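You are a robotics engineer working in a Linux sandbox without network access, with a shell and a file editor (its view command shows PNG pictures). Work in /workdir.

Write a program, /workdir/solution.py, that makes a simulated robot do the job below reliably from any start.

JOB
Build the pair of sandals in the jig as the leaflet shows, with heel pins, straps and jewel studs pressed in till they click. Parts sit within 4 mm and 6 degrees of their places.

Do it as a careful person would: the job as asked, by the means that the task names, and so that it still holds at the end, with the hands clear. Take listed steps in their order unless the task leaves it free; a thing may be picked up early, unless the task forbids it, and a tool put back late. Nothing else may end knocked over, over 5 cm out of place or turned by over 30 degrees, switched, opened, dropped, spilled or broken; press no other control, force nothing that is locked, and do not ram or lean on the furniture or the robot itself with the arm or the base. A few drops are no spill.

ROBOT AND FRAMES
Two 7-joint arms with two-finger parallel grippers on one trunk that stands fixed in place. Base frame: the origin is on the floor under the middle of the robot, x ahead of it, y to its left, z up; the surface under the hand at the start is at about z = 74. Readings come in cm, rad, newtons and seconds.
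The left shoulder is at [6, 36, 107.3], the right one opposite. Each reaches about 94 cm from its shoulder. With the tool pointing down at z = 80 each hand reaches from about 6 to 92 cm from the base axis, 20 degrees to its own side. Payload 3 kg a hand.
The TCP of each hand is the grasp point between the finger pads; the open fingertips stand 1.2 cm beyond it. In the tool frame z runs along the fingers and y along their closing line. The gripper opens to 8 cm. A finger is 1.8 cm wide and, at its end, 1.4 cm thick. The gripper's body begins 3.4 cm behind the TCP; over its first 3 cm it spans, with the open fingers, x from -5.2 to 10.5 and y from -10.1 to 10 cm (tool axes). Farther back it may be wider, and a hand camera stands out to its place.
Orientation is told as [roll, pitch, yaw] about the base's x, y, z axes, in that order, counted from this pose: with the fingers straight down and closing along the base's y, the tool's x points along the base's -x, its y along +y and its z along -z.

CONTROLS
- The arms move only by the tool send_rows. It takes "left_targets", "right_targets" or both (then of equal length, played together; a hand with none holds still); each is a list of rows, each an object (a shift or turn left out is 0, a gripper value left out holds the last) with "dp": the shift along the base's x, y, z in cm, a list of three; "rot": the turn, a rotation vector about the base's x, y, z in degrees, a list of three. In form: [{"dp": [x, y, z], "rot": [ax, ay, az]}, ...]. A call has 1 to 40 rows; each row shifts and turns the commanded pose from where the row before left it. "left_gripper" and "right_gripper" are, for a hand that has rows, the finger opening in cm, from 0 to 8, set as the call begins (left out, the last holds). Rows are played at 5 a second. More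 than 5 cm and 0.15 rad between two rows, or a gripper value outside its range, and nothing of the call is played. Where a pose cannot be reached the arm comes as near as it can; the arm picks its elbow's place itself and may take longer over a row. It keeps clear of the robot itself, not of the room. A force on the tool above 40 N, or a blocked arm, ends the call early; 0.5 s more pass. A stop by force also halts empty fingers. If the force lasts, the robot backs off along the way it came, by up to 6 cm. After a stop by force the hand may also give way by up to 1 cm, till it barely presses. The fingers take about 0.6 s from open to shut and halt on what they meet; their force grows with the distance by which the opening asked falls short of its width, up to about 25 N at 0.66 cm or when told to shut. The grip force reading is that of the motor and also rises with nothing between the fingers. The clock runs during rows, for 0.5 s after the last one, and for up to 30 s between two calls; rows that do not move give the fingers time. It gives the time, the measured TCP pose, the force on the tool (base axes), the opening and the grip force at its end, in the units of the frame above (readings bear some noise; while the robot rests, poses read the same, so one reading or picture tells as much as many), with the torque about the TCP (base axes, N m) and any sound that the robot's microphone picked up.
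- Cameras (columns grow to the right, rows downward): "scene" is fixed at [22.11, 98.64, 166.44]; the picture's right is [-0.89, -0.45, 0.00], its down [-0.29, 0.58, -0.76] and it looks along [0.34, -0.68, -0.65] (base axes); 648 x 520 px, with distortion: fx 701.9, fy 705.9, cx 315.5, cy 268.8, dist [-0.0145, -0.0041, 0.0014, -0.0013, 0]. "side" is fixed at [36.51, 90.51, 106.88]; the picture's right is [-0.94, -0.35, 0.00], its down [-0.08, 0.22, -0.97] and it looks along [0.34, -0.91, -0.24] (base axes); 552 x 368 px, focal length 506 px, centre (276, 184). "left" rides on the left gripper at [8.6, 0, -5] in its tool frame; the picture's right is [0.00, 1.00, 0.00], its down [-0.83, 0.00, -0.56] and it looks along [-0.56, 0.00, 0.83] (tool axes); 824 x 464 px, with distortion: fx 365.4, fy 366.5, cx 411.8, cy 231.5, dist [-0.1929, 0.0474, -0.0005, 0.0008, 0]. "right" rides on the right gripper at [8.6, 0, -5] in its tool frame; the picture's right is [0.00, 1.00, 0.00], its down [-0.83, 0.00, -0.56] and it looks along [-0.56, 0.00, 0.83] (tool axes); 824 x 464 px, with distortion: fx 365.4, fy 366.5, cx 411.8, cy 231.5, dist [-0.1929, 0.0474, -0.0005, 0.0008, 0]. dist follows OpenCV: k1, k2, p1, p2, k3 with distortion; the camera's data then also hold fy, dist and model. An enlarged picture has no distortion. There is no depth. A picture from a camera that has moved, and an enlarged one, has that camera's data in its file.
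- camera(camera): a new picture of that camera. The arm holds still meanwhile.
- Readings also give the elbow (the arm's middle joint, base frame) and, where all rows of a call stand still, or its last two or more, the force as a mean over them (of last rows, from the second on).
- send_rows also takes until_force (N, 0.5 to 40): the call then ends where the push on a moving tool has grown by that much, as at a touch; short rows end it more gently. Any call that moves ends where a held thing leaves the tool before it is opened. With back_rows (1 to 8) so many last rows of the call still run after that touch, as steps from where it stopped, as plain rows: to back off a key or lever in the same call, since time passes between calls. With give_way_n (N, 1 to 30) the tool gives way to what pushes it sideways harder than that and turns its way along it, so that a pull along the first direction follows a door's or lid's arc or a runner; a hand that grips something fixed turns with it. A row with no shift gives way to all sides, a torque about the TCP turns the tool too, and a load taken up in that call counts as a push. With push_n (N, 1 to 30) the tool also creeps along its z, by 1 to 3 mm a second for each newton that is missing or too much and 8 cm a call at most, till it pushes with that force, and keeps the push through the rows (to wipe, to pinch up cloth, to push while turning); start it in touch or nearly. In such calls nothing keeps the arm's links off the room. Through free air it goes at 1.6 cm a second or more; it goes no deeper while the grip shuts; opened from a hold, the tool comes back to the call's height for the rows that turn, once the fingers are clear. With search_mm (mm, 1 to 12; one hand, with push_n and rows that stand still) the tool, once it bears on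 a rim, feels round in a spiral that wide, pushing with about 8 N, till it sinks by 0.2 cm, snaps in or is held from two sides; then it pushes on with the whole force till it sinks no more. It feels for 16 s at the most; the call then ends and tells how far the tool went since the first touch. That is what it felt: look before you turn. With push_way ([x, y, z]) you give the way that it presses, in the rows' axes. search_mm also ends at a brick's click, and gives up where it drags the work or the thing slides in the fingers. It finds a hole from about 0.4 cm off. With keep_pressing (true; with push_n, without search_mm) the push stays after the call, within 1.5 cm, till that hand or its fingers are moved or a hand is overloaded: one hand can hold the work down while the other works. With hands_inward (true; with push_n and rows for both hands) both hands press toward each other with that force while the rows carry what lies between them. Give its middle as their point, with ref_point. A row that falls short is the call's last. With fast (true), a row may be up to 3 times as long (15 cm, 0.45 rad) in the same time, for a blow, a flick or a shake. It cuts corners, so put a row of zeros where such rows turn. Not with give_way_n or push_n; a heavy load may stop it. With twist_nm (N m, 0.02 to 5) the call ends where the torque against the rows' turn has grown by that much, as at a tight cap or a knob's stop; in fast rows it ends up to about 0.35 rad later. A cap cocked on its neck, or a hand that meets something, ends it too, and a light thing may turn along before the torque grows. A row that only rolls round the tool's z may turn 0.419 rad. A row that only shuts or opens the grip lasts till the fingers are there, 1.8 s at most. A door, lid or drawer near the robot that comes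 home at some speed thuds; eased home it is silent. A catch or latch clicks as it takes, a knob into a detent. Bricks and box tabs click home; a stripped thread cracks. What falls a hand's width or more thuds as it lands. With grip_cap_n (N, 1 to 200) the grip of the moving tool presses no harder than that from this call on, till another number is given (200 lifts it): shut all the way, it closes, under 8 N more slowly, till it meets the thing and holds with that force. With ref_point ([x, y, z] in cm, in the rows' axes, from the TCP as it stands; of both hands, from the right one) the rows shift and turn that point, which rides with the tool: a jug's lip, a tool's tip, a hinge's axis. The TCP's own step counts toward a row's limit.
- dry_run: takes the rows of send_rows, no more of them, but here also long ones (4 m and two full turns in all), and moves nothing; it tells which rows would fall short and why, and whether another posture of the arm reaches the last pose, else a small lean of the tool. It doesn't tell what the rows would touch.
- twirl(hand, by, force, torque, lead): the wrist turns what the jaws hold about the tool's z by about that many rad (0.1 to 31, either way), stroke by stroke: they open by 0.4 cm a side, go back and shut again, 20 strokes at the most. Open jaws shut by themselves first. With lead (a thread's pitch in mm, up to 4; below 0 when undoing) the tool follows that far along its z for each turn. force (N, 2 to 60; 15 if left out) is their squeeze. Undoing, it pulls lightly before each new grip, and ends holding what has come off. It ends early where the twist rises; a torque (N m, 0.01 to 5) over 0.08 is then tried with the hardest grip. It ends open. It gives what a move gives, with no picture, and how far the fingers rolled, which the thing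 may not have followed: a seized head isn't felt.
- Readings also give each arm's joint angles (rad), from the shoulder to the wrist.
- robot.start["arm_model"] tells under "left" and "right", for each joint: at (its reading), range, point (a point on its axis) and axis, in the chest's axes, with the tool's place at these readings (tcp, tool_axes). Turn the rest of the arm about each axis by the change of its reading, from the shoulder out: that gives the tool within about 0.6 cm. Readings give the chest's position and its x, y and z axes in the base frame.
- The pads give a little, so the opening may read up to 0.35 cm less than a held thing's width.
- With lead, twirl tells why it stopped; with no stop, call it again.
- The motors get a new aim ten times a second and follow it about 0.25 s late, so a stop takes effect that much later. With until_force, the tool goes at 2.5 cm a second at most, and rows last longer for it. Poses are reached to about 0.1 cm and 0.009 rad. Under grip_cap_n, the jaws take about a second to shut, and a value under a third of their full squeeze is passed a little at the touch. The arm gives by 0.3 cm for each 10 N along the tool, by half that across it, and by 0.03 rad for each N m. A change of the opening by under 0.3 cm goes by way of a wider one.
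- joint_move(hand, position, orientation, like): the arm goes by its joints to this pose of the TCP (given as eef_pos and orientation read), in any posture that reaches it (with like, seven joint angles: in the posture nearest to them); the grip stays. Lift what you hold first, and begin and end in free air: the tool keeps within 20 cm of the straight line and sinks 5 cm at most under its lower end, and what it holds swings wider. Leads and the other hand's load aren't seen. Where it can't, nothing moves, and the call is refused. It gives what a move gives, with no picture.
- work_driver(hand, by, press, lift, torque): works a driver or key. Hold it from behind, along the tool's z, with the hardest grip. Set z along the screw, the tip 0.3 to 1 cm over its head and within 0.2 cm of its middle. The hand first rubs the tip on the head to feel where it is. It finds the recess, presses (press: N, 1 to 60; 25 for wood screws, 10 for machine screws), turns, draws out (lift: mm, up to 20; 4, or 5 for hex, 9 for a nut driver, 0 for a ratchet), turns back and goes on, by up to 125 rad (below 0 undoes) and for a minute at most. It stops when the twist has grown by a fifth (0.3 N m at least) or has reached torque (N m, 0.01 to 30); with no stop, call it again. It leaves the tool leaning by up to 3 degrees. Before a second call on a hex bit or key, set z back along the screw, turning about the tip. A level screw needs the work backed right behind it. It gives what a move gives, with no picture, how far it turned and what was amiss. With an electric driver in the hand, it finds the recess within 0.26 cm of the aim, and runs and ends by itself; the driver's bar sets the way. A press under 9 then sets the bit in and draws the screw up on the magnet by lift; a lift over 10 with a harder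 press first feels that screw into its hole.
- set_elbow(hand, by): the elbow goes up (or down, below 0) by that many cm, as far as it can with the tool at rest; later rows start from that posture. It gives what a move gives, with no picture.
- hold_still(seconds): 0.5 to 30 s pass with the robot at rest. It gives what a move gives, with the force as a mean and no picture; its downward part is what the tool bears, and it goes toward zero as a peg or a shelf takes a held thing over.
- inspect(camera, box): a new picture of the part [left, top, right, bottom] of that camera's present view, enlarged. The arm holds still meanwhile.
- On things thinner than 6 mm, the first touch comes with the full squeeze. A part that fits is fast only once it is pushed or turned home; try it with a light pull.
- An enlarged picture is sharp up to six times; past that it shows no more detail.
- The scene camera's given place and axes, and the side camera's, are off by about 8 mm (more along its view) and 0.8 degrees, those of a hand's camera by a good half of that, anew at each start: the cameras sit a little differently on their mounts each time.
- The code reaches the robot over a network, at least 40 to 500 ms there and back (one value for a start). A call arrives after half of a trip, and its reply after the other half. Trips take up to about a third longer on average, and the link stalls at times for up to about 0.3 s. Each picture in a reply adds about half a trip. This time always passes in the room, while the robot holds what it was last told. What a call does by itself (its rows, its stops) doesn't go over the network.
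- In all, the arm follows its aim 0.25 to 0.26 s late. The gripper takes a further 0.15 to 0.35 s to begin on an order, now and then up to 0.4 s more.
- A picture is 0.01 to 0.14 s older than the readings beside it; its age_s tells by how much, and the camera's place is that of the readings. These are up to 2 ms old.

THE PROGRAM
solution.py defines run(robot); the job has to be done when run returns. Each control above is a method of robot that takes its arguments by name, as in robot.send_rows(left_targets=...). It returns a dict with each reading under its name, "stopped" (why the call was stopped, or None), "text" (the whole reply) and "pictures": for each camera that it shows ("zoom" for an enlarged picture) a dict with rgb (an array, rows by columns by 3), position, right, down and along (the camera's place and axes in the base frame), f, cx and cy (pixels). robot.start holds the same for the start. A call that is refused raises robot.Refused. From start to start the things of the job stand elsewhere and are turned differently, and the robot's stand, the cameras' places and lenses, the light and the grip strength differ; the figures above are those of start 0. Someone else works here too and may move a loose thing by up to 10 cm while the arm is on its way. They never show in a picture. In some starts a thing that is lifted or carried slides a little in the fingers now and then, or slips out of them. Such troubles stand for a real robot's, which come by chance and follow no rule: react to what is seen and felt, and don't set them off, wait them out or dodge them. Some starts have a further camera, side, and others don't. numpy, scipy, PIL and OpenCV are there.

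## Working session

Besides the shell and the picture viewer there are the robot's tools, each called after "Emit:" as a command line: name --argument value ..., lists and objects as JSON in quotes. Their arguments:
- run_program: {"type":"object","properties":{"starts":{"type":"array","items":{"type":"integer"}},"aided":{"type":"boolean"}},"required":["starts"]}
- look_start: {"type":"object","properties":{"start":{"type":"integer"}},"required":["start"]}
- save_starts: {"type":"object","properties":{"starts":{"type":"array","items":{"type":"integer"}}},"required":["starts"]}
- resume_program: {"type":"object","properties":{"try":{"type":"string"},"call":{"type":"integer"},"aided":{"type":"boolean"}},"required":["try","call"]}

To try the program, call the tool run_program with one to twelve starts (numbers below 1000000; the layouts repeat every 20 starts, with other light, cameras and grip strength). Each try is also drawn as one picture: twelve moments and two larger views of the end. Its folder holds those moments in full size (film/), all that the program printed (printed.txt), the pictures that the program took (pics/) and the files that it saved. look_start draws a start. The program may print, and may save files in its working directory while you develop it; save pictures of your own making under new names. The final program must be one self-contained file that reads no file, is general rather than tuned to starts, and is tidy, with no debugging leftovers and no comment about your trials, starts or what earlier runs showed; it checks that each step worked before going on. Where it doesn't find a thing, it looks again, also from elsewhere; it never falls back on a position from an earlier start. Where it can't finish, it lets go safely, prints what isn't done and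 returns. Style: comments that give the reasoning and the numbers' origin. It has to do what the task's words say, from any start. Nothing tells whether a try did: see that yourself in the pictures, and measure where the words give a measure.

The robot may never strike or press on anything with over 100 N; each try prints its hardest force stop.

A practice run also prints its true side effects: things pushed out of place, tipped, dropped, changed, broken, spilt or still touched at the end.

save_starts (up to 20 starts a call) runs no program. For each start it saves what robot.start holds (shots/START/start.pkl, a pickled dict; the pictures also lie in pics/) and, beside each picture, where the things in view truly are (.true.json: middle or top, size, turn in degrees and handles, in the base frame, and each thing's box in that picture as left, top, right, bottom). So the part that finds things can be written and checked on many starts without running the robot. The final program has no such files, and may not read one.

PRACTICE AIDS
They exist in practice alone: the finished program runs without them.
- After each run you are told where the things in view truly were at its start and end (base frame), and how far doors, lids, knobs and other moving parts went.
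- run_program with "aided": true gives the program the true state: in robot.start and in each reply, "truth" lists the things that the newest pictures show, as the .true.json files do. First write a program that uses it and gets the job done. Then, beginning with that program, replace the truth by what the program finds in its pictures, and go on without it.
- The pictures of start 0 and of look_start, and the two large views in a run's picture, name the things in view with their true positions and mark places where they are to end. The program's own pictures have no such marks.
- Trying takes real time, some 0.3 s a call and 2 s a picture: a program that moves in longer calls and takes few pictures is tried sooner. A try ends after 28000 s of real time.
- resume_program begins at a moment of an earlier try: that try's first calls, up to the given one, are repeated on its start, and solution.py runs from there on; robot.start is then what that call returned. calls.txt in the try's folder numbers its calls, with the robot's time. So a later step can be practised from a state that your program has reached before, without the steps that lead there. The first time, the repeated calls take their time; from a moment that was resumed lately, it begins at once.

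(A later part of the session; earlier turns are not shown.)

```bash
cd /workdir; cat src/f_plan.py
```

```text
# ---------------------------------------------------------------- ways to hold a part

def on_arch(x, height, y=0):
    return np.array([x, y, arch_height(x) + height])


def plate_pinches(side, thickness, inset):
    middle = thickness / 2
    return [(on_arch(1.7, middle), Y, 5.57 - 2 * inset, 0), (on_arch(0.2, middle), Y, 5.54 - 2 * inset, 0.5),
            (on_arch(6.2, middle, 0.52 * side), turn(Z, 4 * side) @ Y, 5.4 - 2 * inset, 1.5)] + [
        (on_arch(x, middle, y * side), Z, thickness, 2) for x, y in ((-2.1, 0), (13.8, 3.1), (13.8, -3.1))]


def strap_pinches(name):
    arch, band = ARCH[name], BAND[name]
    shoulders = [((0, side * (y - 0.1), z), X, band, 1.2) for y, z in (arch[:4] + arch[1:] - [0, 0.15]) / 2 for side in (1, -1)]
    legs = [((band / 2 - 0.5, side * (arch[1, 0] - 0.15), arch[1, 1]), Y, 0.3, 2) for side in (1, -1)]
    return [((0, 0, arch[1, 1]), Y, 2 * arch[1, 0], 0), ((0, 0, arch[-1, 1] - 0.13), X, band, 0.5),
            ((band / 2 - 0.5, 0, arch[-1, 1] - 0.13), Z, 0.25, 1.5)] + shoulders + legs


def rim_pinches(outline, z, cost):
    """Across a roundish outline at any heading; friction holds it best where the two contacts lie most nearly opposite."""
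    pinches = []
    for axis in (turn(Z, heading) @ X for heading in (0, 22, 45, 68, 90, 112, 135, 158)):
        extent = outline @ axis[:2]
        a, b = (outline[np.abs(extent - end) < 0.02].mean(axis=0) for end in (extent.min(), extent.max()))
        pinches.append(((*(a + b) / 2, z), axis, np.ptp(extent), cost + angle(b - a, axis[:2]) / 15))
    return pinches


def peg_pinches(z, cost):
    """Across both pegs, or on one of them from any side."""
    return [((0, 0, z), X, 3.0, cost)] + [((x, 0, z + 0.1), turn(Z, side * heading) @ Y, 0.6, cost + 1.5)
                                          for x, side in ((-1.2, 1), (1.2, -1)) for heading in (-50, -25, 0, 25, 50)]


# Pairs of faces or edges that lie opposite each other: the point between them, the closing line, the
# width, and a cost that is higher where the hold is less sure.
PINCHES = {
    "heel tip": rim_pinches(heel_outline(1, 1), 0.36, 0.4) + peg_pinches(1.25, 0) + [((0, 1.15, 0.3), Z, 0.6, 2)],
    "heel": rim_pinches(heel_outline(1.18, 1.42), 3.3, 0) + peg_pinches(3.9, 1) + [
        ((0, 0, 0.9), Y, 4.0, 2), ((0, 1.2, 1.7), Z, 3.4, 2)],
    "left sole": plate_pinches(1, 0.6, 0), "right sole": plate_pinches(-1, 0.6, 0),
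    "left footbed": plate_pinches(1, 0.5, 0.05), "right footbed": plate_pinches(-1, 0.5, 0.05),
    "shank": [(on_arch(x, 0.08), Y, 1.5, cost) for x, cost in ((1.8, 0), (0, 0.3), (-1.3, 0.8), (3.3, 0.8), (4.9, 1), (7.2, 1.2))] + [
        (on_arch(x, 0.08, y), axis, 0.16, 1.2) for x, axis in ((-0.8, Z), (4.9, turn(Y, 32) @ Z), (7.2, turn(Y, 32) @ Z))
        for y in (-0.2, 0.2)],
    "pin": [((0, 0, 0.16), Y, 3.38, 0), ((0, 0, -1.9), Y, 0.5, 0.8), ((0, 0, -3.2), Y, 0.5, 1.2), ((1.2, 0, 0.21), Z, 0.42, 1.2)],
    "tall strap": strap_pinches("tall strap"), "low strap": strap_pinches("low strap"),
    "stud": [((0, 0, 0.3), Y, 2.0, 0), ((0, 0, -0.35), Y, 0.44, 1.5), ((0, 0, 0.22), Z, 1.61, 2)],
}
# Where on the pad a pinch may lie (tool x, z): the grooves cross at z = 0.38, the pad ends at 1.25.
PAD_SPOTS = ((0, 0.38), (0, 0.75), (0, 0.95), (0, 1.1), (0.5, 0.9), (-0.5, 0.9))
# Left between a pad and the part on the way in: a few times the error of the part's measured place, or less where
# there is no room. The hand comes in along its fingers for the last few cm.
GAP, TIGHT, RUN_IN = 0.5, 0.22, 2.5

Hold = collections.namedtuple("Hold", "cost arm number grip width opening tool joints square")
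Plan = collections.namedtuple("Plan", "cost pick put meeting")


def inside(solids, points, margin):
    """Which points lie in one of these convex solids, or within a margin of it."""
    hit = np.zeros(points.shape[:-1], bool)
    for solid in solids:
        corners = solid.reshape(-1, 3)
        near = np.ones_like(hit)
        for values, low, high in zip(np.moveaxis(points, -1, 0), corners.min(axis=0), corners.max(axis=0)):
            near &= (values > low - margin) & (values < high + margin)
        if near.any():
            planes = ConvexHull(corners).equations
            hit[near] |= (points[near] @ planes[:, :3].T + planes[:, 3]).max(axis=1) < margin
    return hit


def clashes(points, widths):
    """For a part's points in many tool frames: whether it is in the way of the hand, shut on it or coming in open."""
    beyond = np.where([False, True, False], np.abs(points) - widths[:, None, None] / 2, points)
    which, near = np.nonzero((np.abs(beyond[..., 0]) < 1.3) & (beyond[..., 1] > 0) & (beyond[..., 2] < 1.5))
    beyond, gaps = beyond[which, near], np.minimum(GAP, 4 - widths[which, None] / 2)
    hit = inside([PAD, BACKING, SHAFT], beyond - 0.1 * Y, 0)
    hit |= inside([PAD, BACKING, SHAFT], beyond - gaps * Y + np.multiply.outer([0, 1, RUN_IN], Z)[:, None], 0.15).any(axis=0)
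    return inside(BODY, points, 0.25).any(axis=1) | (np.bincount(which[hit], minlength=len(points)) > 0)


def pinch_frame(point, axis):
    """A pose of the tool with its TCP at a point and its closing line along an axis."""
    first = -Z if abs(axis[2]) < 0.5 else unit(np.cross(axis, Y))
    return pose(point, np.c_[np.cross(axis, first), axis, first])


def spot_cost(shape, x, z):
    """A hold near the pad's edge is less sure, the more so with a long part, whose weight wrings it out."""
    return max(1, shape.radius / 4) * (np.interp(z, (0.38, 0.75, 0.95, 1.1), (0, 0.1, 0.25, 0.55)) + np.abs(x))


def seen_from(tools, shape):
    """Some 600 of a part's points in each of these tool frames."""
    return placed(np.float32(np.linalg.inv(tools)), np.float32(shape.points[::1 + len(shape.points) // 600]))


def levelled(shape, at):
    """A round part's pose, spun so that its y axis is level."""
    spun = shape.symmetry == ROUND and abs(at[2, 2]) < 0.999
    return at @ pose(rotation=turn(Z, np.degrees(np.arctan2(at[2, 1], at[2, 0])) * spun))


@functools.lru_cache(None)
def square_grips(name):
    """Each of a part's pinches from every side from which the hand gets at it."""
    shape, found, turns = SHAPES[name], [], np.arange(0, 360, 9)
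    for point, axis, width, cost in PINCHES[name]:
        flips = (1, -1) if shape.symmetry == 1 or point[1] or axis[2] else (1,)       # else a spin does the same
        for flip, (x, z) in itertools.product(flips, PAD_SPOTS):
            tools = pinch_frame(point, flip * axis) @ many_poses(rotations=many_turns("Y", turns)) @ pose((-x, 0, -z))
            widths, costs = np.full(len(tools), width), cost + spot_cost(shape, x, z) + 0.15 * (turns % 90 > 0)
            found += itertools.compress(zip(tools, widths, costs, tools), ~clashes(seen_from(tools, shape), widths))
    return Grips(shape, found)


def skewed_poses(shape, frames, widths, draws):
    """Tools, their square counterparts and costs, from rows of six numbers between 0 and 1.

    They are skewed by up to 28 degrees, which rubber pads still hold. The skew takes one contact toward the pad's edge,
    so the hand goes on by that much.
    """
    spin, before, after, skew, aside, inward = (draws * (shape.symmetry, 360, 360, 28, 2, 1)).T
    frames = many_poses(rotations=many_turns("Z", np.floor(spin) * 360 / shape.symmetry)) @ frames
    tilts = many_turns("YZY", before - after, skew, after)
    lead = np.minimum(widths[:, None] / 2 * np.abs(tilts[:, 1]), (0.5, 0, 0.7))
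    x, z = (aside - 1) * (0.5 - lead[:, 0]), 1.1 - 0.72 * inward ** 2
    spots = many_poses(np.c_[-x, 0 * x, lead[:, 2] - z])
    tools, squares = (frames @ many_poses(rotations=turns) @ spots for turns in (tilts, many_turns("Y", before)))
    return tools, squares, spot_cost(shape, x, z) + skew / 15


def centred(tools, widths, shape):
    """Skewed pads meet whatever of a part stands out farthest between them: the tools and widths for that, and the clashes."""
    points = seen_from(tools, shape)
    between = (np.abs(points[..., 1]) < widths[:, None] / 2 + 0.9) & inside([PAD], points * (1, 0, 1) + 0.5 * Y, 0)
    low, high = (way * np.where(between, way * points[..., 1], 0).max(axis=1) for way in (-1, 1))
    middles, widths = np.outer(low + high, Y) / 2, np.maximum(high - low, widths)
    return tools @ many_poses(middles), widths, clashes(points - np.float32(middles[:, None]), widths) | (widths > 7.5)


def best_of_each(kinds, lacks, count):
    """The indices of the least lacks, about so many in all, shared evenly among the kinds."""
    order = np.argsort(lacks, kind="stable")
    return np.concatenate([order[kinds[order] == kind][:count // (kinds.max() + 1)] for kind in np.unique(kinds)])


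def skewed_grips(part, ground, arms, rounds=14):
    """Grips for a part that lies where the hand can't be set square to any pinch.

    Few fit there, so they are drawn at random, and each round draws anew near those that lacked least room and reach.
    """
    shape, at, random, found = part.shape, levelled(part.shape, part.at), np.random.default_rng(0), []
    pinches = [(pinch_frame(point, flip * axis), *rest) for point, axis, *rest in PINCHES[part.name] for flip in (1, -1)]
    frames, widths, costs = (np.array(column) for column in zip(*pinches))
    kinds, draws = random.integers(len(pinches), size=40000), random.random((40000, 6))
    for _ in range(rounds):
        tools, squares, extras = skewed_poses(shape, frames[kinds], widths[kinds], draws)
        reach = np.max([arm.reach_left(at @ tools) for arm in arms], axis=0)
        lacks = np.maximum(0.4 - reach, 0) / 3 + np.maximum(angle((at @ tools)[:, :3, 2], -Z) - 65, 0) / 20
        kept = best_of_each(kinds, lacks, 3000)
        tools, sizes, clashing = centred(tools[kept], widths[kinds[kept]], shape)
        lacks = lacks[kept] + np.clip(-headroom(ground, at @ tools, sizes + 2 * TIGHT), 0, 1.5) + 0.5 * clashing
        extras = (extras + costs[kinds] - widths[kinds])[kept] + sizes      # it is less sure if the pads meet something else first
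        found += itertools.compress(zip(tools, sizes, extras, squares[kept]), lacks == 0)
        if len(found) > 1000:
            break
        parents = np.repeat(kept[best_of_each(kinds[kept], lacks, 400)], 8)
        spreads = np.outer(random.choice((0.1, 0.3, 1), len(parents)), (0.05, 0.04, 0.15, 0.3, 0.5, 0.3))
        kinds, draws = kinds[parents], draws[parents] + spreads * random.normal(size=spreads.shape)
        draws[:, 3:] = draws[:, 3:].clip(0, 1)
    return Grips(shape, found)


class Grips:
    """Ways to hold one kind of part: the tool's pose in the part's frame, the width, a cost, and that pose once more
    as it will be if the part turns square to the pads while they close."""

    def __init__(self, shape, found):
        self.shape = shape
        self.tools, self.squares = (np.reshape([grip[column] for grip in found], (-1, 4, 4)) for column in (0, 3))
        self.widths, self.costs = (np.array([grip[column] for grip in found]) for column in (1, 2))

    def holds(self, at, ground, arms, lifts=(0,), among=None, upright=1.0):
        """For each arm and grip, the cheapest way to have the hand on a part in this pose.

        The part may be held up to a lift above that pose. A leaning hand costs more, by the factor
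        upright, and so does a tight spot.
        """
        among = np.arange(len(self.tools)) if among is None else among
        parts = levelled(self.shape, at) @ np.array(spins(self.shape))
        tools, numbers = (parts[:, None] @ self.tools[among]).reshape(-1, 4, 4), np.tile(among, len(parts))
        lean, roll = angle(tools[:, :3, 2], -Z), np.abs(90 - angle(tools[:, :3, 1], Z))
        costs = upright * ((lean / 45) ** 2 + (roll / 25) ** 2)
        room = np.where((lean < 70) & (roll < 50) & np.any([arm.may_reach(tools) for arm in arms], axis=0), np.inf, -np.inf)
        for gap, back in ((TIGHT, 0), (0, 0), (TIGHT, RUN_IN / 2), (TIGHT, RUN_IN)):
            left = room >= -max(lifts)
            tools, numbers, costs = tools[left], numbers[left], costs[left]
            room = np.minimum(room[left], headroom(ground, tools @ pose(-back * Z), self.widths[numbers] + 2 * gap))
        lift = np.r_[lifts, 0][np.searchsorted(lifts, -room)]
        tools, numbers, costs, lift = (column[room >= -max(lifts)] for column in (tools, numbers, costs, lift))
        tools[:, 2, 3] += lift
        wide = np.minimum(self.widths[numbers] + 2 * GAP, 8)
        tight = np.minimum(finger_room(ground, tools, wide, 0.2), finger_room(ground, tools @ pose(-1.5 * Z), wide, 0.2)) < -0.01
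        openings = np.where(tight, self.widths[numbers] + 2 * TIGHT, wide)
        costs += 0.8 * tight + 0.5 * (lift - lifts[0]) / max(*lifts, 0.1)
        for margin, cost in ((0.35, 0.8), (0.7, 0.4), (1.2, 0.2)):
            costs += cost * (headroom(ground, tools, openings, margin) < -0.01)
        result = {}
        for arm in arms if len(tools) else []:
            joints, strain = arm.solve(tools, ground)
            total = costs + strain
            for i in np.argsort(-total):
                if np.isfinite(total[i]):
                    n = numbers[i]
                    result[arm, n] = Hold(total[i], arm, n, self.tools[n], self.widths[n], openings[i], tools[i], joints[i],
                                          self.squares[n])
        return result

    def cheapest(self, holds, arm, most):
        """An arm's cheapest holds; of grips that differ only in the spot on the pad, two are enough."""
        kept = []
        for hold in sorted((h for h in holds.values() if h.arm is arm), key=lambda h: h.cost + self.costs[h.number]):
            alike = [k for k in kept if np.allclose(k.grip[:3, :3], hold.grip[:3, :3]) and np.abs(k.grip - hold.grip).max() < 0.8]
            kept += [hold] * (len(alike) < 2)
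            if len(kept) == most:
                break
        return kept

    def plans(self, picks, puts):
        """Plans in which one hand does it all; the less its wrist has to turn, the better."""
        return [Plan(self.costs[pick.number] + pick.cost + put.cost + 0.1 * abs(pick.joints[6] - put.joints[6])
                     + 0.05 * abs(pick.joints[6] - pick.arm.read("joint angles")[6]), pick, put, None)
                for key, pick in picks.items() for put in [puts.get(key)] if put]

    def handovers(self, picks, puts, giver, taker, ground):
        """Plans in which one hand picks the part up and the other takes it over in the air."""
        takes = [(put, spin @ put.grip) for put in self.cheapest(puts, taker, 24) for spin in spins(self.shape, 45)]
        pairs = [(self.costs[pick.number] + pick.cost + self.costs[put.number] + put.cost
                  + (1 + pick.grip[:3, 2] @ grip[:3, 2]) / 2, pick, put._replace(grip=grip))
                 for pick in self.cheapest(picks, giver, 60) for put, grip in takes]
        plans = []
        for cost, pick, put in sorted(pairs, key=lambda pair: pair[0]):
            if len(plans) < 8 and hands_fit(pick, put):
                strain, meeting = best_meeting(pick, put, ground)
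                plans += [Plan(cost + strain, pick, put, meeting)] * bool(np.isfinite(strain))
        return plans


def hands_fit(one, other):
    """Whether two hands can be on one part at once, open and come away."""
    relative = inverse(one.grip) @ other.grip
    if one.grip[:3, 2] @ other.grip[:3, 2] > 0.2 or inside(BODY, apply(relative, BODY_POINTS), 1.5).any():
        return False
    finger = np.r_[PAD_POINTS, SHAFT_POINTS]
    for own, others in ((0, GAP), (0, 0), (GAP, 0)):
        fingers = apply(relative, np.vstack([(finger + (other.width / 2 + others) * Y) * [1, side, 1] for side in (1, -1)]))
        solids = finger_solids(one.width + 2 * own)
        for away in (np.zeros(3), 1.5 * (Z if own else -relative[:3, 2])):
            if inside(solids, fingers + away, 0.25).any() or inside(BODY, fingers + away, 0.8).any():
                return False
    return not inside(solids, apply(relative, BODY_POINTS), 0.8).any()


def best_meeting(one, other, ground):
    """The part's pose, low over the free strip before the jig, that strains the two arms least."""
    turns = Rotation.random(700, random_state=0).as_matrix()
    meetings = np.array([pose((-7, 0, height), rotation) for rotation in turns for height in (13, 19)])
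    strain = 0.03 * meetings[:, 2, 3]
    for hold in (one, other):       # each hand comes from its own side, and not from below
        along = (meetings @ hold.grip)[:, :3, 2]
        fine = (along[:, 2] < 0.25) & (along[:, 1] * SIDE[hold.arm.hand] < 0.2) & (along[:, 0] > -0.4)
        meetings, strain = meetings[fine], strain[fine]
    for hold in (one, other) * (len(meetings) > 0):
        tools = meetings @ hold.grip
        strain = strain + hold.arm.solve(tools, ground)[1] + 0.5 * (1 + tools[:, 2, 2])
        strain[np.minimum(headroom(ground, tools, 8, 1.5), headroom(ground, tools @ pose(-10 * Z), 8, 1.5)) < 1] = np.inf
    return min(zip(strain, meetings), key=lambda found: found[0], default=(np.inf, None))


# ---------------------------------------------------------------- where the parts belong

Step = collections.namedtuple("Step", "name support offset entry guide lifts")
# The leaflet's order. offset: the part's place on its support. entry: how far above it the two first touch.
# guide: how much deeper it has to go for the tapered pegs or tabs to be surely in their holes; let go there, it slides
# in by itself. lifts: from how high it may be let go, where the fingers can't go all the way. The pin is let go before
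# it starts to rub, 2.85 cm up: from there on it would lift the whole stack if the hand gave way.
STEPS = [
    Step("heel tip", None, (0, 0, 0), 0.3, 0.2, (0, 0.1, 0.18)),
    Step("heel", "heel tip", (0, 0, 0.6), 1.2, 0.22, (0,)),
    Step("{} sole", "heel", (0, 0, 3.4), 1.03, 0.2, (0, 0.2)),
    Step("shank", "{} sole", (0, 0, 0.4), 0.63, 0.3, (0.2, 0.3, 0.4, 0.5)),
    Step("{} footbed", "{} sole", (0, 0, 0.6), 0.45, 0.25, (0, 0.1, 0.2)),
    Step("pin", "{} footbed", (0, 0, 0.5), 4.73, 0.7, (3.15,)),
    Step("tall strap", "{} footbed", (SLOTS["tall strap"][0], 0, -3.5), 0.92, 0.2, (0, 0.2)),
    Step("low strap", "{} footbed", (SLOTS["low strap"][0], 0, -3.5), 0.92, 0.2, (0, 0.2)),
    Step("stud", "tall strap", (0, 0, 4.6), 0.58, 0.2, (0, 0.1)),
]
SNAPS = ("pin", "tall strap", "low strap", "stud")


class Seat:
    """The place of one part in one sandal, and the part that has been put there."""

    def __init__(self, step, side, seats):
        self.name, self.side, self.step, self.part = step.name.format(side), side, step, None
        self.earlier, self.usual = list(seats), None
        self.jig = pose()       # how the nest looks shifted from close by
        self.support = next((s for s in seats if s.side == side and s.name == str(step.support).format(side)), None)
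        self.nominal = (self.support.nominal if self.support else pose((0, NEST * SIDE[side], JIG_TOP))) @ pose(step.offset)

    def __str__(self):
        return f"{self.name} of the {self.side} sandal"

    def pose(self):
        """Level and at its own height, but shifted and turned with its support as that really lies."""
        if not self.support:
            return self.jig @ self.nominal
        x, y, _ = apply(self.support.part.at, self.step.offset)
        heading = twin(self.support.part.shape, self.support.part.at, self.nominal)[:, 0]
        if self.name.endswith("sole"):         # the toe goes between the jig's stops, 13 cm ahead
            heading = (13, self.nominal[1, 3] - y)
        return pose((x, y, self.nominal[2, 3]), turn(Z, np.degrees(np.arctan2(heading[1], heading[0]))))

    def usual_holds(self, bare, arms):
        """The best few holds with which it will be filled, once the parts before it are in place."""
        if self.usual is None:
            grips, ground = square_grips(self.name), bare.bearing([Part(seat.name, seat.nominal) for seat in self.earlier])
            holds = grips.holds(self.nominal, ground, arms, self.step.lifts, upright=3)
            self.usual = {(arm, hold.number): hold for arm in arms for hold in grips.cheapest(holds, arm, 40)}
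        return self.usual

    def is_next(self):
        return not self.part and (not self.support or self.support.part)

    def error(self, part):
        """How far a part's corners lie beside this seat at the most, and how far above it."""
        moved = apply(part.at, part.shape.hull) - apply(twin(part.shape, self.pose(), part.at), part.shape.hull)
        return np.linalg.norm(moved[:, :2], axis=1).max(), moved[:, 2].max()

    def takes(self, part):
        """Whether a part stands in this seat's holes, if not all the way down. A pin can't stand anywhere else."""
        beside, above = self.error(part)
        play = 1.2 if self.name == "pin" else 0.35 + 0.12 * above
        return part.name == self.name and beside < play and above < self.step.entry + 0.1


# ---------------------------------------------------------------- laying a part aside

# Bare table before the racks, for the left hand; those on the other side and before the jig come last.
STRIP = [(x, y) for ys in ((17, 24, 31, 38, 45, 10), (-17, -10, -24, 3, -4, -31)) for x in (-9, -13) for y in ys]
BARE_TABLE = Ground([])
SPARE = 3       # cm kept free round a part that is laid there, for the fingers that will fetch it


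def table_stances(part):
    """How a part may be laid down, with a cost: as nearly upright as it will rest, or as it lies now."""
    resting = STANCES[part.name][0 if stable(part.shape, -Z) else 1:]
    best = max(resting, key=lambda stance: stance[2, 2])
    same = max(resting, key=lambda stance: max((spin[:3, :3] @ stance[2]) @ part.at[2, :3] for spin in spins(part.shape)))
    return [(0, best)] + [(3, same)] * (same is not best)


def lying(shape, stance, heading, x, y):
    """The pose of a part that rests on the table in a stance, with its middle over a spot."""
    rotation = turn(Z, heading) @ stance
    middle = rotation @ shape.centre
    return pose((x - middle[0], y - middle[1], -(shape.hull @ rotation[2]).min()), rotation)


def table_spots(part, ground, hand):
    """For each stance and heading, a pose on the bare table on a hand's side, with its cost."""
    for (extra, stance), heading in itertools.product(table_stances(part), range(-150, 181, 30)):
        for number, (x, y) in enumerate(STRIP):
            at = lying(part.shape, stance, heading, x, y * SIDE[hand])
            points = apply(at, part.shape.points)
            if points[:, 0].min() > TABLE_EDGE + 2 and ground.at(points, SPARE).max() == 0:
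                yield extra + 0.02 * number, at
                break


# ---------------------------------------------------------------- shoving a part out of a corner

Shove = collections.namedtuple("Shove", "cost arm start travel opening")
# The shut fingers or one of the open ones: the opening, and the middle of the tip that shoves.
SHOVERS = ((0, (0, 0, FINGERTIP)), (8, (0, 4.6, FINGERTIP)))


def usable_turns(part, ground, arm, opening, fingertip):
    """Turns of the hand, drawn at random, with which the arm can get a fingertip down to a part."""
    random, count = np.random.default_rng(0), 100000
    tools = many_poses(rotations=many_turns("ZYZ", random.random((count, 3)) * (360, 62, 360)) @ TOOL_DOWN)
    points = part.points()
    tools[:, :3, 3] = points[random.integers(len(points), size=count)] + Z - tools[:, :3, :3] @ fingertip
    tools = tools[arm.may_reach(tools)][:12000]
    tools = tools[room_under(ground, tools, BODY_POINTS, 0.1) > 0][:3000]
    return tools[np.isfinite(arm.solve(tools, ground)[1]), :3, :3] if len(tools) else []


def first_touches(part, way, ground, arm, turns, opening, fingertip):
    """Poses, drawn at random, from which a fingertip meets a part within 3 cm of going one way, and their costs.

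    The hand is as low as it can be. The less it leans, the lower it meets the part, and the nearer to its middle, the better.
    """
    random, count = np.random.default_rng(0), 8000
    tools = many_poses(rotations=turns[random.integers(len(turns), size=count)])
    middle = apply(part.at, part.shape.middle)
    back, beside = random.uniform(-1, 1.8 - ((part.points() - middle) @ way).min(), count), random.uniform(-1.6, 1.6, count)
    tools[:, :3, 3] = middle - np.outer(back, way) + np.outer(beside, np.cross(Z, way)) - tools[:, :3, :3] @ fingertip
    kept = np.nonzero(arm.may_reach(shifted(pose(), Z) @ tools))[0][:1500]
    tools, beside, alone = tools[kept], beside[kept], BARE_TABLE.bearing([part])
    tools[:, 2, 3] -= headroom(ground.bearing([part]), tools, opening, 0.1)
    bites = -np.array([finger_room(alone, pose(distance * way) @ tools, opening) for distance in (1, 2, 3)])
    height = (tools[:, :3, :3] @ fingertip + tools[:, :3, 3])[:, 2] - part.points()[:, 2].min()
    costs = (angle(tools[:, :3, 2], -Z) / 45) ** 2 + np.abs(beside) + height
    fine = (bites.max(axis=0) > 0.4) & (height < 1.5)
    return tools[fine], costs[fine]


def ease_of_picking(part, at, ground, arms):
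    """What it would cost to pick a part up from about this pose; the more ways there are, the better."""
    for skewed in (False, True):
        grips = skewed_grips(Part(part.name, at), ground, arms, 1) if skewed else square_grips(part.name)
        costs = [hold.cost + grips.costs[hold.number] for hold in grips.holds(at, ground, arms).values()]
        if costs:
            return np.median(sorted(costs)[:9]) + 4 / len(costs)
    return 20 + np.linalg.norm(at[:2, 3] - (STRIP[1][0], STRIP[1][1] * np.sign(at[1, 3])))      # at least nearer to the free strip


def shoves(part, ground, arms):
    """Ways to shove a part along what it lies on to a better place, best first."""
    found, points = [], part.points()
    shovers = [(arm, usable_turns(part, ground, arm, *shover), *shover) for arm in arms for shover in SHOVERS]
    for heading, (arm, turns, opening, fingertip) in itertools.product(range(0, 360, 20), shovers):
        way, tools = turn(Z, heading) @ X, None
        for distance in range(1, 12 * bool(len(turns))):
            moved = points + distance * way
            if (ground.at(moved, 0.1) > moved[:, 2] + 0.15).any() or moved[:, 0].min() < TABLE_EDGE + 4:
                break
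            if tools is None:
                tools, costs = first_touches(part, way, ground, arm, turns, opening, fingertip)
            free = headroom(ground, pose((distance + 1) * way) @ tools, opening, 0.1) > -0.02
            tools, costs = tools[free], costs[free]
            if distance in (3, 7, 11) and len(tools):
                total = costs + np.maximum(*(arm.solve(pose(d * way) @ tools, ground)[1] for d in (0, distance + 1)))
                total += 0.7 * (headroom(ground, tools, opening, 0.6) < -0.02) + 0.08 * distance
                found.append(Shove(total.min(), arm, tools[total.argmin()], (distance + 1) * way, opening))
    onward = functools.lru_cache(None)(lambda *travel: ease_of_picking(part, shifted(part.at, travel - unit(travel)), ground, arms))
    now = ease_of_picking(part, part.at, ground, arms)
    rated = [shove._replace(cost=shove.cost + onward(*shove.travel)) for shove in found
             if np.isfinite(shove.cost) and onward(*shove.travel) < now - 0.5]
    return sorted(rated, key=lambda shove: shove.cost)
```

```bash
cd /workdir; cat src/e_arm.py
```

```text
# ---------------------------------------------------------------- the hand's bulk

# Gripper body, the box on its back, the camera with its stalk, and the wrist.
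BODY = [box(-2.1, 2.1, -10.2, 10.2, -10, -3.4), box(-5.2, -2.1, -1.7, 1.7, -8, -4.4),
        box(6.8, 10.6, -1.5, 1.5, -7.5, -3.2), box(2.1, 8, -1.5, 1.5, -11, -7), lathe(0, 0, [(5, -21), (5, -10)], 8)]
# The same as a few balls (x, y, z, radius), to keep the two hands apart. The last holds the wrist's links.
BALLS = np.array([[0, 0, -1, 4], [0, 6, -5, 6], [0, -6, -5, 6], [8.6, 0, -6, 4], [0, 0, -13, 7], [0, 0, -22, 13]])


def skin_of(solids, spacing):
    shape = Shape(solids, step=spacing)
    points = np.vstack([shape.hull, shape.edge, scatter(shape.triangles, 0.8 * spacing)[0]])
    return points[np.unique(np.floor(points / spacing * 1.5), axis=0, return_index=True)[1]]


PAD, BACKING, SHAFT = finger_solids(0)[:3]
PAD_POINTS = skin_of([np.concatenate([PAD[:, :2], BACKING[:, 2:]], axis=1)], 0.33)
SHAFT_POINTS, BODY_POINTS, BODY_DETAIL = skin_of([SHAFT], 0.55), skin_of(BODY, 1.6), skin_of(BODY[:4], 0.6)


def placed(poses, points):
    """These points, given in each of many poses' own frames, in the outer frame."""
    return points @ poses[:, :3, :3].transpose(0, 2, 1) + poses[:, None, :3, 3]


def room_under(ground, tools, points, wider):
    """For each pose, the least height of these points of the tool over things that are taken as so much wider."""
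    spots = (placed(np.float32(some), np.float32(points)) for some in np.array_split(tools, 1 + len(tools) // 200))
    return np.concatenate([(s[..., 2] - ground.at(s, wider)).min(axis=1) for s in spots])


def finger_room(ground, tools, openings, margin=0.0):
    """The pads may come within 0.04 cm of what is under them; the coarser points of the shafts need more room."""
    room = np.full(len(tools), np.inf)
    for side in (1, -1):
        moved = tools.copy()
        moved[:, :3, 3] += side * np.broadcast_to(openings, len(tools))[:, None] / 2 * tools[:, :3, 1]
        for points, above in ((PAD_POINTS, 0.04), (SHAFT_POINTS, 0.1 + margin / 2)):
            room = np.minimum(room, room_under(ground, moved, points * [1, side, 1], 0.1 + margin) - above)
    return room


def headroom(ground, tools, openings, margin=0.0):
    """By how much each pose keeps the hand above the ground, with things taken as wider by a margin.

    The body's coarse points need much room. Where that alone rules a pose out, finer points decide.
    """
    fingers = finger_room(ground, tools, openings, margin)
    body = room_under(ground, tools, BODY_POINTS, 0.6 + margin) - 0.4 - margin
    close = np.nonzero((body < 0) & (fingers > -0.5))[0]
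    close = close[room_under(ground, tools[close], BODY_POINTS, 0.1 + margin) > 0.25 + margin]
    body[close] = room_under(ground, tools[close], BODY_DETAIL, 0.25 + margin) - 0.25 - margin
    return np.minimum(fingers, body)


def hands_gap(tools, other):
    """The gap between a hand in each of these poses and the other hand."""
    distances = np.linalg.norm(placed(tools, BALLS[:, :3])[:, :, None] - apply(other, BALLS[:, :3]), axis=-1)
    return (distances - BALLS[:, 3:] - BALLS[:, 3]).min(axis=(1, 2))


def divided(start, path, shift, degrees):
    """The poses along a path, at most so many cm and degrees apart."""
    poses = []
    for a, b in zip([start] + path, path):
        count = max(np.linalg.norm(b[:3, 3] - a[:3, 3]) / shift, np.degrees(np.linalg.norm(turn_between(a, b))) / degrees)
        poses += [blend(a, b, (i + 1) / np.ceil(count)) for i in range(int(np.ceil(count))) if count > 1e-4]
    return poses


def viewpoint(target, distance, heading, slant):
    """The tool's pose that has its camera look at a point, toward a heading and so far off the vertical.

    The point is kept 10 degrees above the picture's middle, well away from the fingers.
    """
    rotation = turn(Z, heading) @ turn(Y, 24 - slant) @ TOOL_DOWN
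    sight = turn(Z, heading) @ turn(Y, -slant) @ -Z
    return pose(target - distance * sight - rotation @ CAMERA[:3, 3], rotation)


# ---------------------------------------------------------------- the arms

class Trouble(Exception):
    """A step didn't go as it should."""


class Dropped(Trouble):
    def __init__(self, arm):
        super().__init__(f"the {arm.load.part.name} slipped out of the {arm.hand} hand")
        self.arm = arm


# What a hand holds: the part, its pose in the tool's frame, and the width between the pads.
Load = collections.namedtuple("Load", "part at width")
# cm that a hand on its way keeps from things beside it. It cuts corners, so with less room it goes more slowly.
MARGINS = (1.2, 0.5, 0)
TOUCH = 5       # N; well over the force reading's noise of about 1 N, and too little to do harm


class Link:
    """The robot, its latest readings, and the count of the clicks that it has heard."""

    def __init__(self, robot):
        self.robot, self.readings, self.clicks, self.arms = robot, robot.start, 0, []

    def play(self, rows, rest=1, **options):
        """Plays each hand's rows together, then some still ones, as the arms follow 0.25 s late."""
        count = max(len(own) for own in rows.values()) + rest
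        for first in range(0, count, 40):
            padded = {hand + "_targets": (own + [{}] * (count - len(own)))[first:first + 40] for hand, own in rows.items()}
            self.readings = self.robot.send_rows(**padded, **options)
            self.clicks += sum(str(self.readings.get("heard")).count(word) for word in ("snap", "click"))
            for arm in self.arms:
                gone = f"({arm.hand} hand): the held thing left" in str(self.readings["stopped"])
                if arm.load and (gone or arm.read("opening") < min(0.12, arm.load.width - 0.4)):
                    raise Dropped(arm)
            if self.readings["stopped"]:
                break
        return self.readings["stopped"]


class Arm:
    """One arm with its hand and camera. Poses are told in the bench's frame."""

    def __init__(self, link, hand, base):
        start = link.robot.start
        self.link, self.hand, self.base = link, hand, base
        link.arms.append(self)
        self.camera = CAMERA        # the camera's pose in the tool's frame, as the pictures tell it
        self.mount, self.cast = np.eye(4), np.zeros(3)      # how the real camera differs from that, and in colour
        self.lens = {key: start["pictures"][hand][key] for key in ("f", "fy", "cx", "cy", "dist")}
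        self.size = np.array(start["pictures"][hand]["rgb"].shape[1::-1])
        self.eye = View(start["pictures"][hand])
        self.shots = [(self.reading(), self.eye.told)]      # the tool's reading and the camera's told pose at each picture
        self.load = None
        model, chest = start["arm_model"][hand], pose(start["chest position"], np.transpose(start["chest axes"]))
        self.home, self.limits = np.array(model["at"]), np.array(model["range"]).T
        self.limits[0, 3] = max(self.limits[0, 3], 0.5)       # the elbow is straight at about 0.47 rad
        self.pivots, self.axes = apply(chest, model["point"]), unit(model["axis"]) @ chest[:3, :3].T
        self.end = chest @ pose(model["tcp"], np.transpose(model["tool_axes"]))

    def read(self, name):
        return np.array(self.link.readings[f"{self.hand}_{name}"])

    def reading(self):
        return pose(self.read("eef_pos"), Rotation.from_euler("xyz", self.read("orientation")).as_matrix() @ TOOL_DOWN)

    def place_camera(self):
        """Finds the camera's told place on this hand: what turns with the hand of the gap between pictures and readings.

        The rest of the gap is a bias of the readings. The small weights settle the share along the upright axis.
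        """
        readings, told = np.array(self.shots).swapaxes(0, 1)
        gaps = (told @ inverse(CAMERA) - readings)[:, :3, 3].ravel()
        slopes = np.vstack([np.c_[reading[:3, :3], np.eye(3)] for reading in readings])
        shift = np.linalg.solve(slopes.T @ slopes + np.diag(np.repeat([0.01, 0.1], 3)), slopes.T @ gaps)[:3]
        self.camera = shifted(CAMERA, shift)

    def tool(self):
        """The tool's pose as a picture would tell it, since all measuring rests on pictures.

        The readings bear a small bias and some noise; a picture taken since the last move takes out both.
        """
        reading, back = self.reading(), inverse(self.camera)
        shots = self.shots[-1:] if np.allclose(reading, self.shots[-1][0]) else self.shots[-15:]
        bias = np.median([twist_between(then, told @ back, then[:3, 3]) for then, told in shots], axis=0)
        return inverse(self.base) @ twisted(reading, bias, reading[:3, 3])

    def fingers(self):
        return apply(self.tool(), mesh(finger_solids(self.read("opening"))))

    def triangles(self):
        return np.concatenate([self.fingers(), apply(self.tool(), mesh(BODY))])

    def look(self, points=None, margin=1.0):
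        """A picture, enlarged round these points if there are any."""
        if points is None:
            picture = self.link.robot.camera(camera=self.hand)["pictures"][self.hand]
        else:
            picture = self.link.robot.inspect(camera=self.hand, box=self.frame(points, margin))["pictures"]["zoom"]
        view = View(picture, self.hand, self.mount, self.cast)
        self.shots.append((self.reading(), view.told))
        view.pose = inverse(self.base) @ view.pose
        view.screens = view.local(self.fingers())
        return view

    def would_see(self, tool, points, blockers):
        """The share of these points that the camera would see from a pose of the tool."""
        self.eye.pose = tool @ CAMERA
        return 1 - self.eye.hides(points, blockers).mean()

    def frame(self, points, margin):
        """The box in the camera's own picture that holds these points; it is no smaller than stays sharp."""
        local = apply(inverse(self.tool() @ self.camera @ self.mount), points)
        flat = np.clip(local[:, :2] / np.maximum(local[:, 2:], 1), -1.2, 1.2)
        square, (k1, k2, *_) = (flat ** 2).sum(axis=1, keepdims=True), self.lens["dist"]
        pixels = flat * (1 + k1 * square + k2 * square ** 2) * self.lens["f"] + [self.lens["cx"], self.lens["cy"]]
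        half = np.ptp(pixels, axis=0) / 2 + margin * self.lens["f"] / max(np.median(local[:, 2]), 5)
        half = self.size * np.clip((half / self.size).max(), 1 / 12, 1 / 2)
        middle = np.clip((pixels.min(axis=0) + pixels.max(axis=0)) / 2, half, self.size - half)
        return [int(value) for value in np.r_[middle - half, middle + half]]

    def forward(self, joints):
        """For rows of joint angles: the tool's poses, and the joints' points and axes, in the base frame."""
        rotation, shift = np.tile(np.eye(3), (len(joints), 1, 1)), np.zeros((len(joints), 3))
        pivots, axes = [], []
        for pivot, axis, change in zip(self.pivots, self.axes, (joints - self.home).T):
            pivots.append(rotation @ pivot + shift)
            axes.append(rotation @ axis)
            rotation = rotation @ Rotation.from_rotvec(np.outer(change, axis)).as_matrix()
            shift = pivots[-1] - rotation @ pivot
        return many_poses(shift, rotation) @ self.end, np.stack(pivots, axis=1), np.stack(axes, axis=1)

    def reach_left(self, tools):
        """The cm that the stretched arm, 71.9 to the wrist, has to spare. The wrist is 20.7 cm behind the TCP and 8.8 aside."""
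        goals = self.base @ tools
        span = goals[:, :3, 3] - 20.7 * goals[:, :3, 2] - self.pivots[0]
        return 71.9 - np.hypot(dots(span, goals[:, :3, 2]), np.linalg.norm(np.cross(span, goals[:, :3, 2]), axis=1) - 8.8)

    def may_reach(self, tools):
        return self.reach_left(tools) > 0.3

    def postures(self, tools):
        """Joint angles for many poses (damped least squares from the start's posture), and which are reached."""
        goals, (low, high) = self.base @ tools, self.limits
        joints = np.tile(self.home, (len(goals), 1))
        stiffness = np.array([1, 1, 0.5, 1, 0.7, 1, 3])     # the last joint is to do the turning about the tool
        for step in range(16):
            reached, pivots, axes = self.forward(joints)
            errors = np.c_[(goals - reached)[:, :3, 3] / 30,
                           Rotation.from_matrix(goals[:, :3, :3] @ reached[:, :3, :3].transpose(0, 2, 1)).as_rotvec()]
            slopes = np.concatenate([np.cross(axes, reached[:, None, :3, 3] - pivots) / 30, axes], axis=2) * stiffness[:, None]
            normal = slopes.transpose(0, 2, 1) @ slopes + np.eye(6) * (0.1 if step < 5 else 0.002)
            change = (slopes @ np.linalg.solve(normal, errors[..., None]))[..., 0] * stiffness
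            change[:, :6] *= np.minimum(1, 0.5 / np.maximum(np.abs(change[:, :6]).max(axis=1, keepdims=True), 1e-9))
            joints = joints + change
            joints[:, :6] = np.clip(joints[:, :6], low[:6], high[:6])
        # As far as the wrist is straight, joints 5 and 7 turn the hand alike; their sum tells which way round it has gone.
        total = joints[:, 6] + joints[:, 4] * dots(axes[:, 4], axes[:, 6])
        joints[:, 6] -= 2 * np.pi * np.round((total - (low[6] + high[6]) / 2) / (2 * np.pi))
        return joints, np.abs(errors).max(axis=1) < 0.005

    def wrist_room(self, joints, ground):
        """By how much the wrist and the forearm clear the ground; they come low behind a leaning hand.

        They are taken as balls of 5.7 cm: three along the wrist's axis, where the forearm bulges out, and two further up.
        """
        _, pivots, axes = self.forward(joints)
        wrist, across, up = pivots[:, 5], axes[:, 5], unit(pivots[:, 3] - pivots[:, 5])
        balls = apply(inverse(self.base), np.stack([wrist + a * across + b * up for a, b in (
            (-1, 0), (3, 0), (7, 0), (6, 10), (2, 20))], axis=1))
        return (balls[..., 2] - np.maximum(ground.at(balls, 3.5) + 5.7, ground.at(balls, 6) + 4)).min(axis=1)

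    def solve(self, tools, ground):
        """Joint angles for many poses, and each one's strain.

        The strain grows as a joint nears its limit, arm or wrist get straight or the hand crosses to the other side.
        It is infinite where the pose is out of reach, or the wrist would come within 0.7 cm of something.
        """
        joints, reached = np.tile(self.home, (len(tools), 1)), self.may_reach(tools)
        if reached.any():
            joints[reached], reached[reached.copy()] = self.postures(tools[reached])
        spare = np.minimum(joints - self.limits[0], self.limits[1] - joints)
        strain = 8 * (np.maximum(0.5 - spare, 0) ** 2).sum(axis=1) + 0.3 * joints[:, 4] ** 2
        strain += 4 * np.maximum(0.4 - joints[:, 5], 0) ** 2
        strain += (np.maximum(-SIDE[self.hand] * (self.base @ tools)[:, 1, 3], 0) / 25) ** 2
        room = self.wrist_room(joints, ground)
        strain += 0.12 * np.maximum(4 - room, 0) ** 2 + 0.16 * np.maximum(4 - self.reach_left(tools), 0) ** 2
        return joints, np.where(reached & (spare.min(axis=1) > 0.08) & (room > 0.7), strain, np.inf)

    def rows(self, poses):
        """Rows that lead from the present pose through these."""
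        turned = self.base[:3, :3]
        return [{"dp": (turned @ (b - a)[:3, 3]).tolist(), "rot": np.degrees(turned @ turn_between(a, b)).tolist()}
                for a, b in zip([self.tool()] + poses, poses)]

    def can_follow(self, path):
        return "every row is in reach" in self.link.robot.dry_run(**{self.hand + "_targets": self.rows(path)})["text"]

    def follow(self, path, shift=4.5, opening=None, **options):
        """Moves along a path, so many cm a row; tells why it was stopped, if it was.

        It isn't sent beyond its reach, where the elbow would snap through to the wrong side.
        """
        here = self.tool()
        poses = divided(here, path, shift, 8)
        if self.reach_left(np.array([here] + poses)).min() < min(0.1, self.reach_left(here[None])[0] - 0.05):
            raise Trouble(f"the {self.hand} arm is too short")
        if opening is not None:
            options[self.hand + "_gripper"] = float(np.clip(opening, 0, 8))
        stopped = self.link.play({self.hand: self.rows(poses)}, **options)
        late = "left the tool" in str(stopped)        # a loss that has been dealt with may be told one call late
        return self.follow(path, shift, **options) if late else stopped

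    def feel(self, goal, force):
        """Goes straight to a pose or to a touch. It slows down toward the end, where a touch is likeliest."""
        here = self.tool()
        length = np.linalg.norm((goal - here)[:3, 3])
        path = [blend(goal, here, left / length) for left in (0.9, 0.65, 0.45, 0.3, 0.15) if left < length - 0.1]
        return self.follow(path + [goal], 0.4, until_force=force)

    def move(self, path, shift=4.5, opening=None, **options):
        """Follows a path through free air, where the hand has to arrive. After a push it falls short at first."""
        stopped = self.follow(path, shift, opening, **options)
        if not stopped and 0.4 < self.misses(path[-1]) < 2.5:
            stopped = self.follow(path[-1:], 1)
        if stopped or self.misses(path[-1]) > 0.6:
            raise Trouble(f"the {self.hand} hand didn't arrive ({stopped or 'out of reach'})")
        if self.touches():
            raise Trouble(f"the {self.hand} hand touches something")

    def touches(self):
        return np.linalg.norm(self.read("wrist_force")) > TOUCH

    def misses(self, goal):
        """How far the hand is from a pose; a turn counts by its effect 8 cm away."""
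        here = self.tool()
        return max(np.linalg.norm((goal - here)[:3, 3]), 8 * np.linalg.norm(turn_between(here, goal)))

    def settle(self, goal):
        """Takes out what a move leaves of an error, up to 0.1 cm and 0.009 rad. The joints stick over less."""
        for _ in range(3):
            here = self.tool()
            off = np.linalg.norm((goal - here)[:3, 3]) > 0.07 or np.linalg.norm(turn_between(here, goal)) > 0.009
            if off and not self.touches():
                self.follow([goal])

    def wound_up(self):
        """With the upper arm upright, joints 1 and 3 share an axis and drift apart, till one of them is at its end."""
        return np.abs(self.read("joint angles")[[0, 2]]).max() > 1.2

    def overstretched(self):
        """Once the elbow is past straight, rows can't bring the hand back toward the shoulder."""
        return self.read("joint angles")[3] < self.limits[0, 3] - 0.05

    def unwind(self, goal):
        """Goes to a pose by the joints, into the usual posture with the elbow up. The hand swings about on the way."""
        like, reading = self.postures(goal[None])[0][0], self.base @ goal
        turns = Rotation.from_matrix(reading[:3, :3] @ TOOL_DOWN).as_euler("xyz")
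        self.link.readings = self.link.robot.joint_move(hand=self.hand, position=reading[:3, 3].tolist(),
                                                        orientation=turns.tolist(), like=like.tolist())

    def route(self, goal, ground, other=None, start=None, margin=MARGINS[0]):
        """The lowest way to a pose that keeps a margin: up, across and down, and round the leaflet or the other hand.

        The hand turns as it would if the joints moved evenly, so that none of them runs into its limit.
        """
        here = self.tool() if start is None else start
        joints = self.postures(np.array([here, goal]))[0]
        turns = [here] + [inverse(self.base) @ t for t in self.forward(np.linspace(*joints, 4)[1:3])[0]] + [goal]
        if np.abs(joints[1] - joints[0])[4:].max() < 1.5:
            turns = [here, goal]
        for height, limit in itertools.product((0, 8, 11, 14, 18, 22, 27), (99, 22)):
            lifted = [shifted(end, Z * max(height - end[2, 3], 0)) for end in (here, goal)]
            ends = [end[:3, 3] - X * max(end[0, 3] - limit, 0) for end in lifted]
            across = [pose(p, t[:3, :3]) for p, t in zip(np.linspace(*ends, len(turns)), turns)]
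            poses = np.array([lifted[0]] + divided(lifted[0], across + lifted[1:], 1.5, 6))
            room = min(headroom(ground, poses, opening, margin).min() for opening in (2, 8))
            if self.load:
                points = placed(poses, apply(self.load.at, self.load.part.shape.points[::3]))
                room = min(room, (points[..., 2] - ground.at(points, 1 + 1.25 * margin)).min())
            reached = self.reach_left(poses).min() > min(0.3, *self.reach_left(np.array([here, goal]))) - 0.04
            if room > 1.2 and reached and (other is None or hands_gap(np.r_[poses, [goal]], other).min() > 1.5):
                if self.wrist_room(self.postures(poses[::2])[0], ground).min() > 0.6 + 0.75 * margin:
                    return [lifted[0]] + across + [lifted[1], goal]
        return None

    def any_route(self, goal, ground, other=None, start=None):
        """A route with the widest margin that there is room for, and the cm a row at which it may be followed."""
        for margin in MARGINS:
            path = self.route(goal, ground, other, start, margin)
            if path:
                return path, 1.5 + 2.5 * margin
        return None, 0
```

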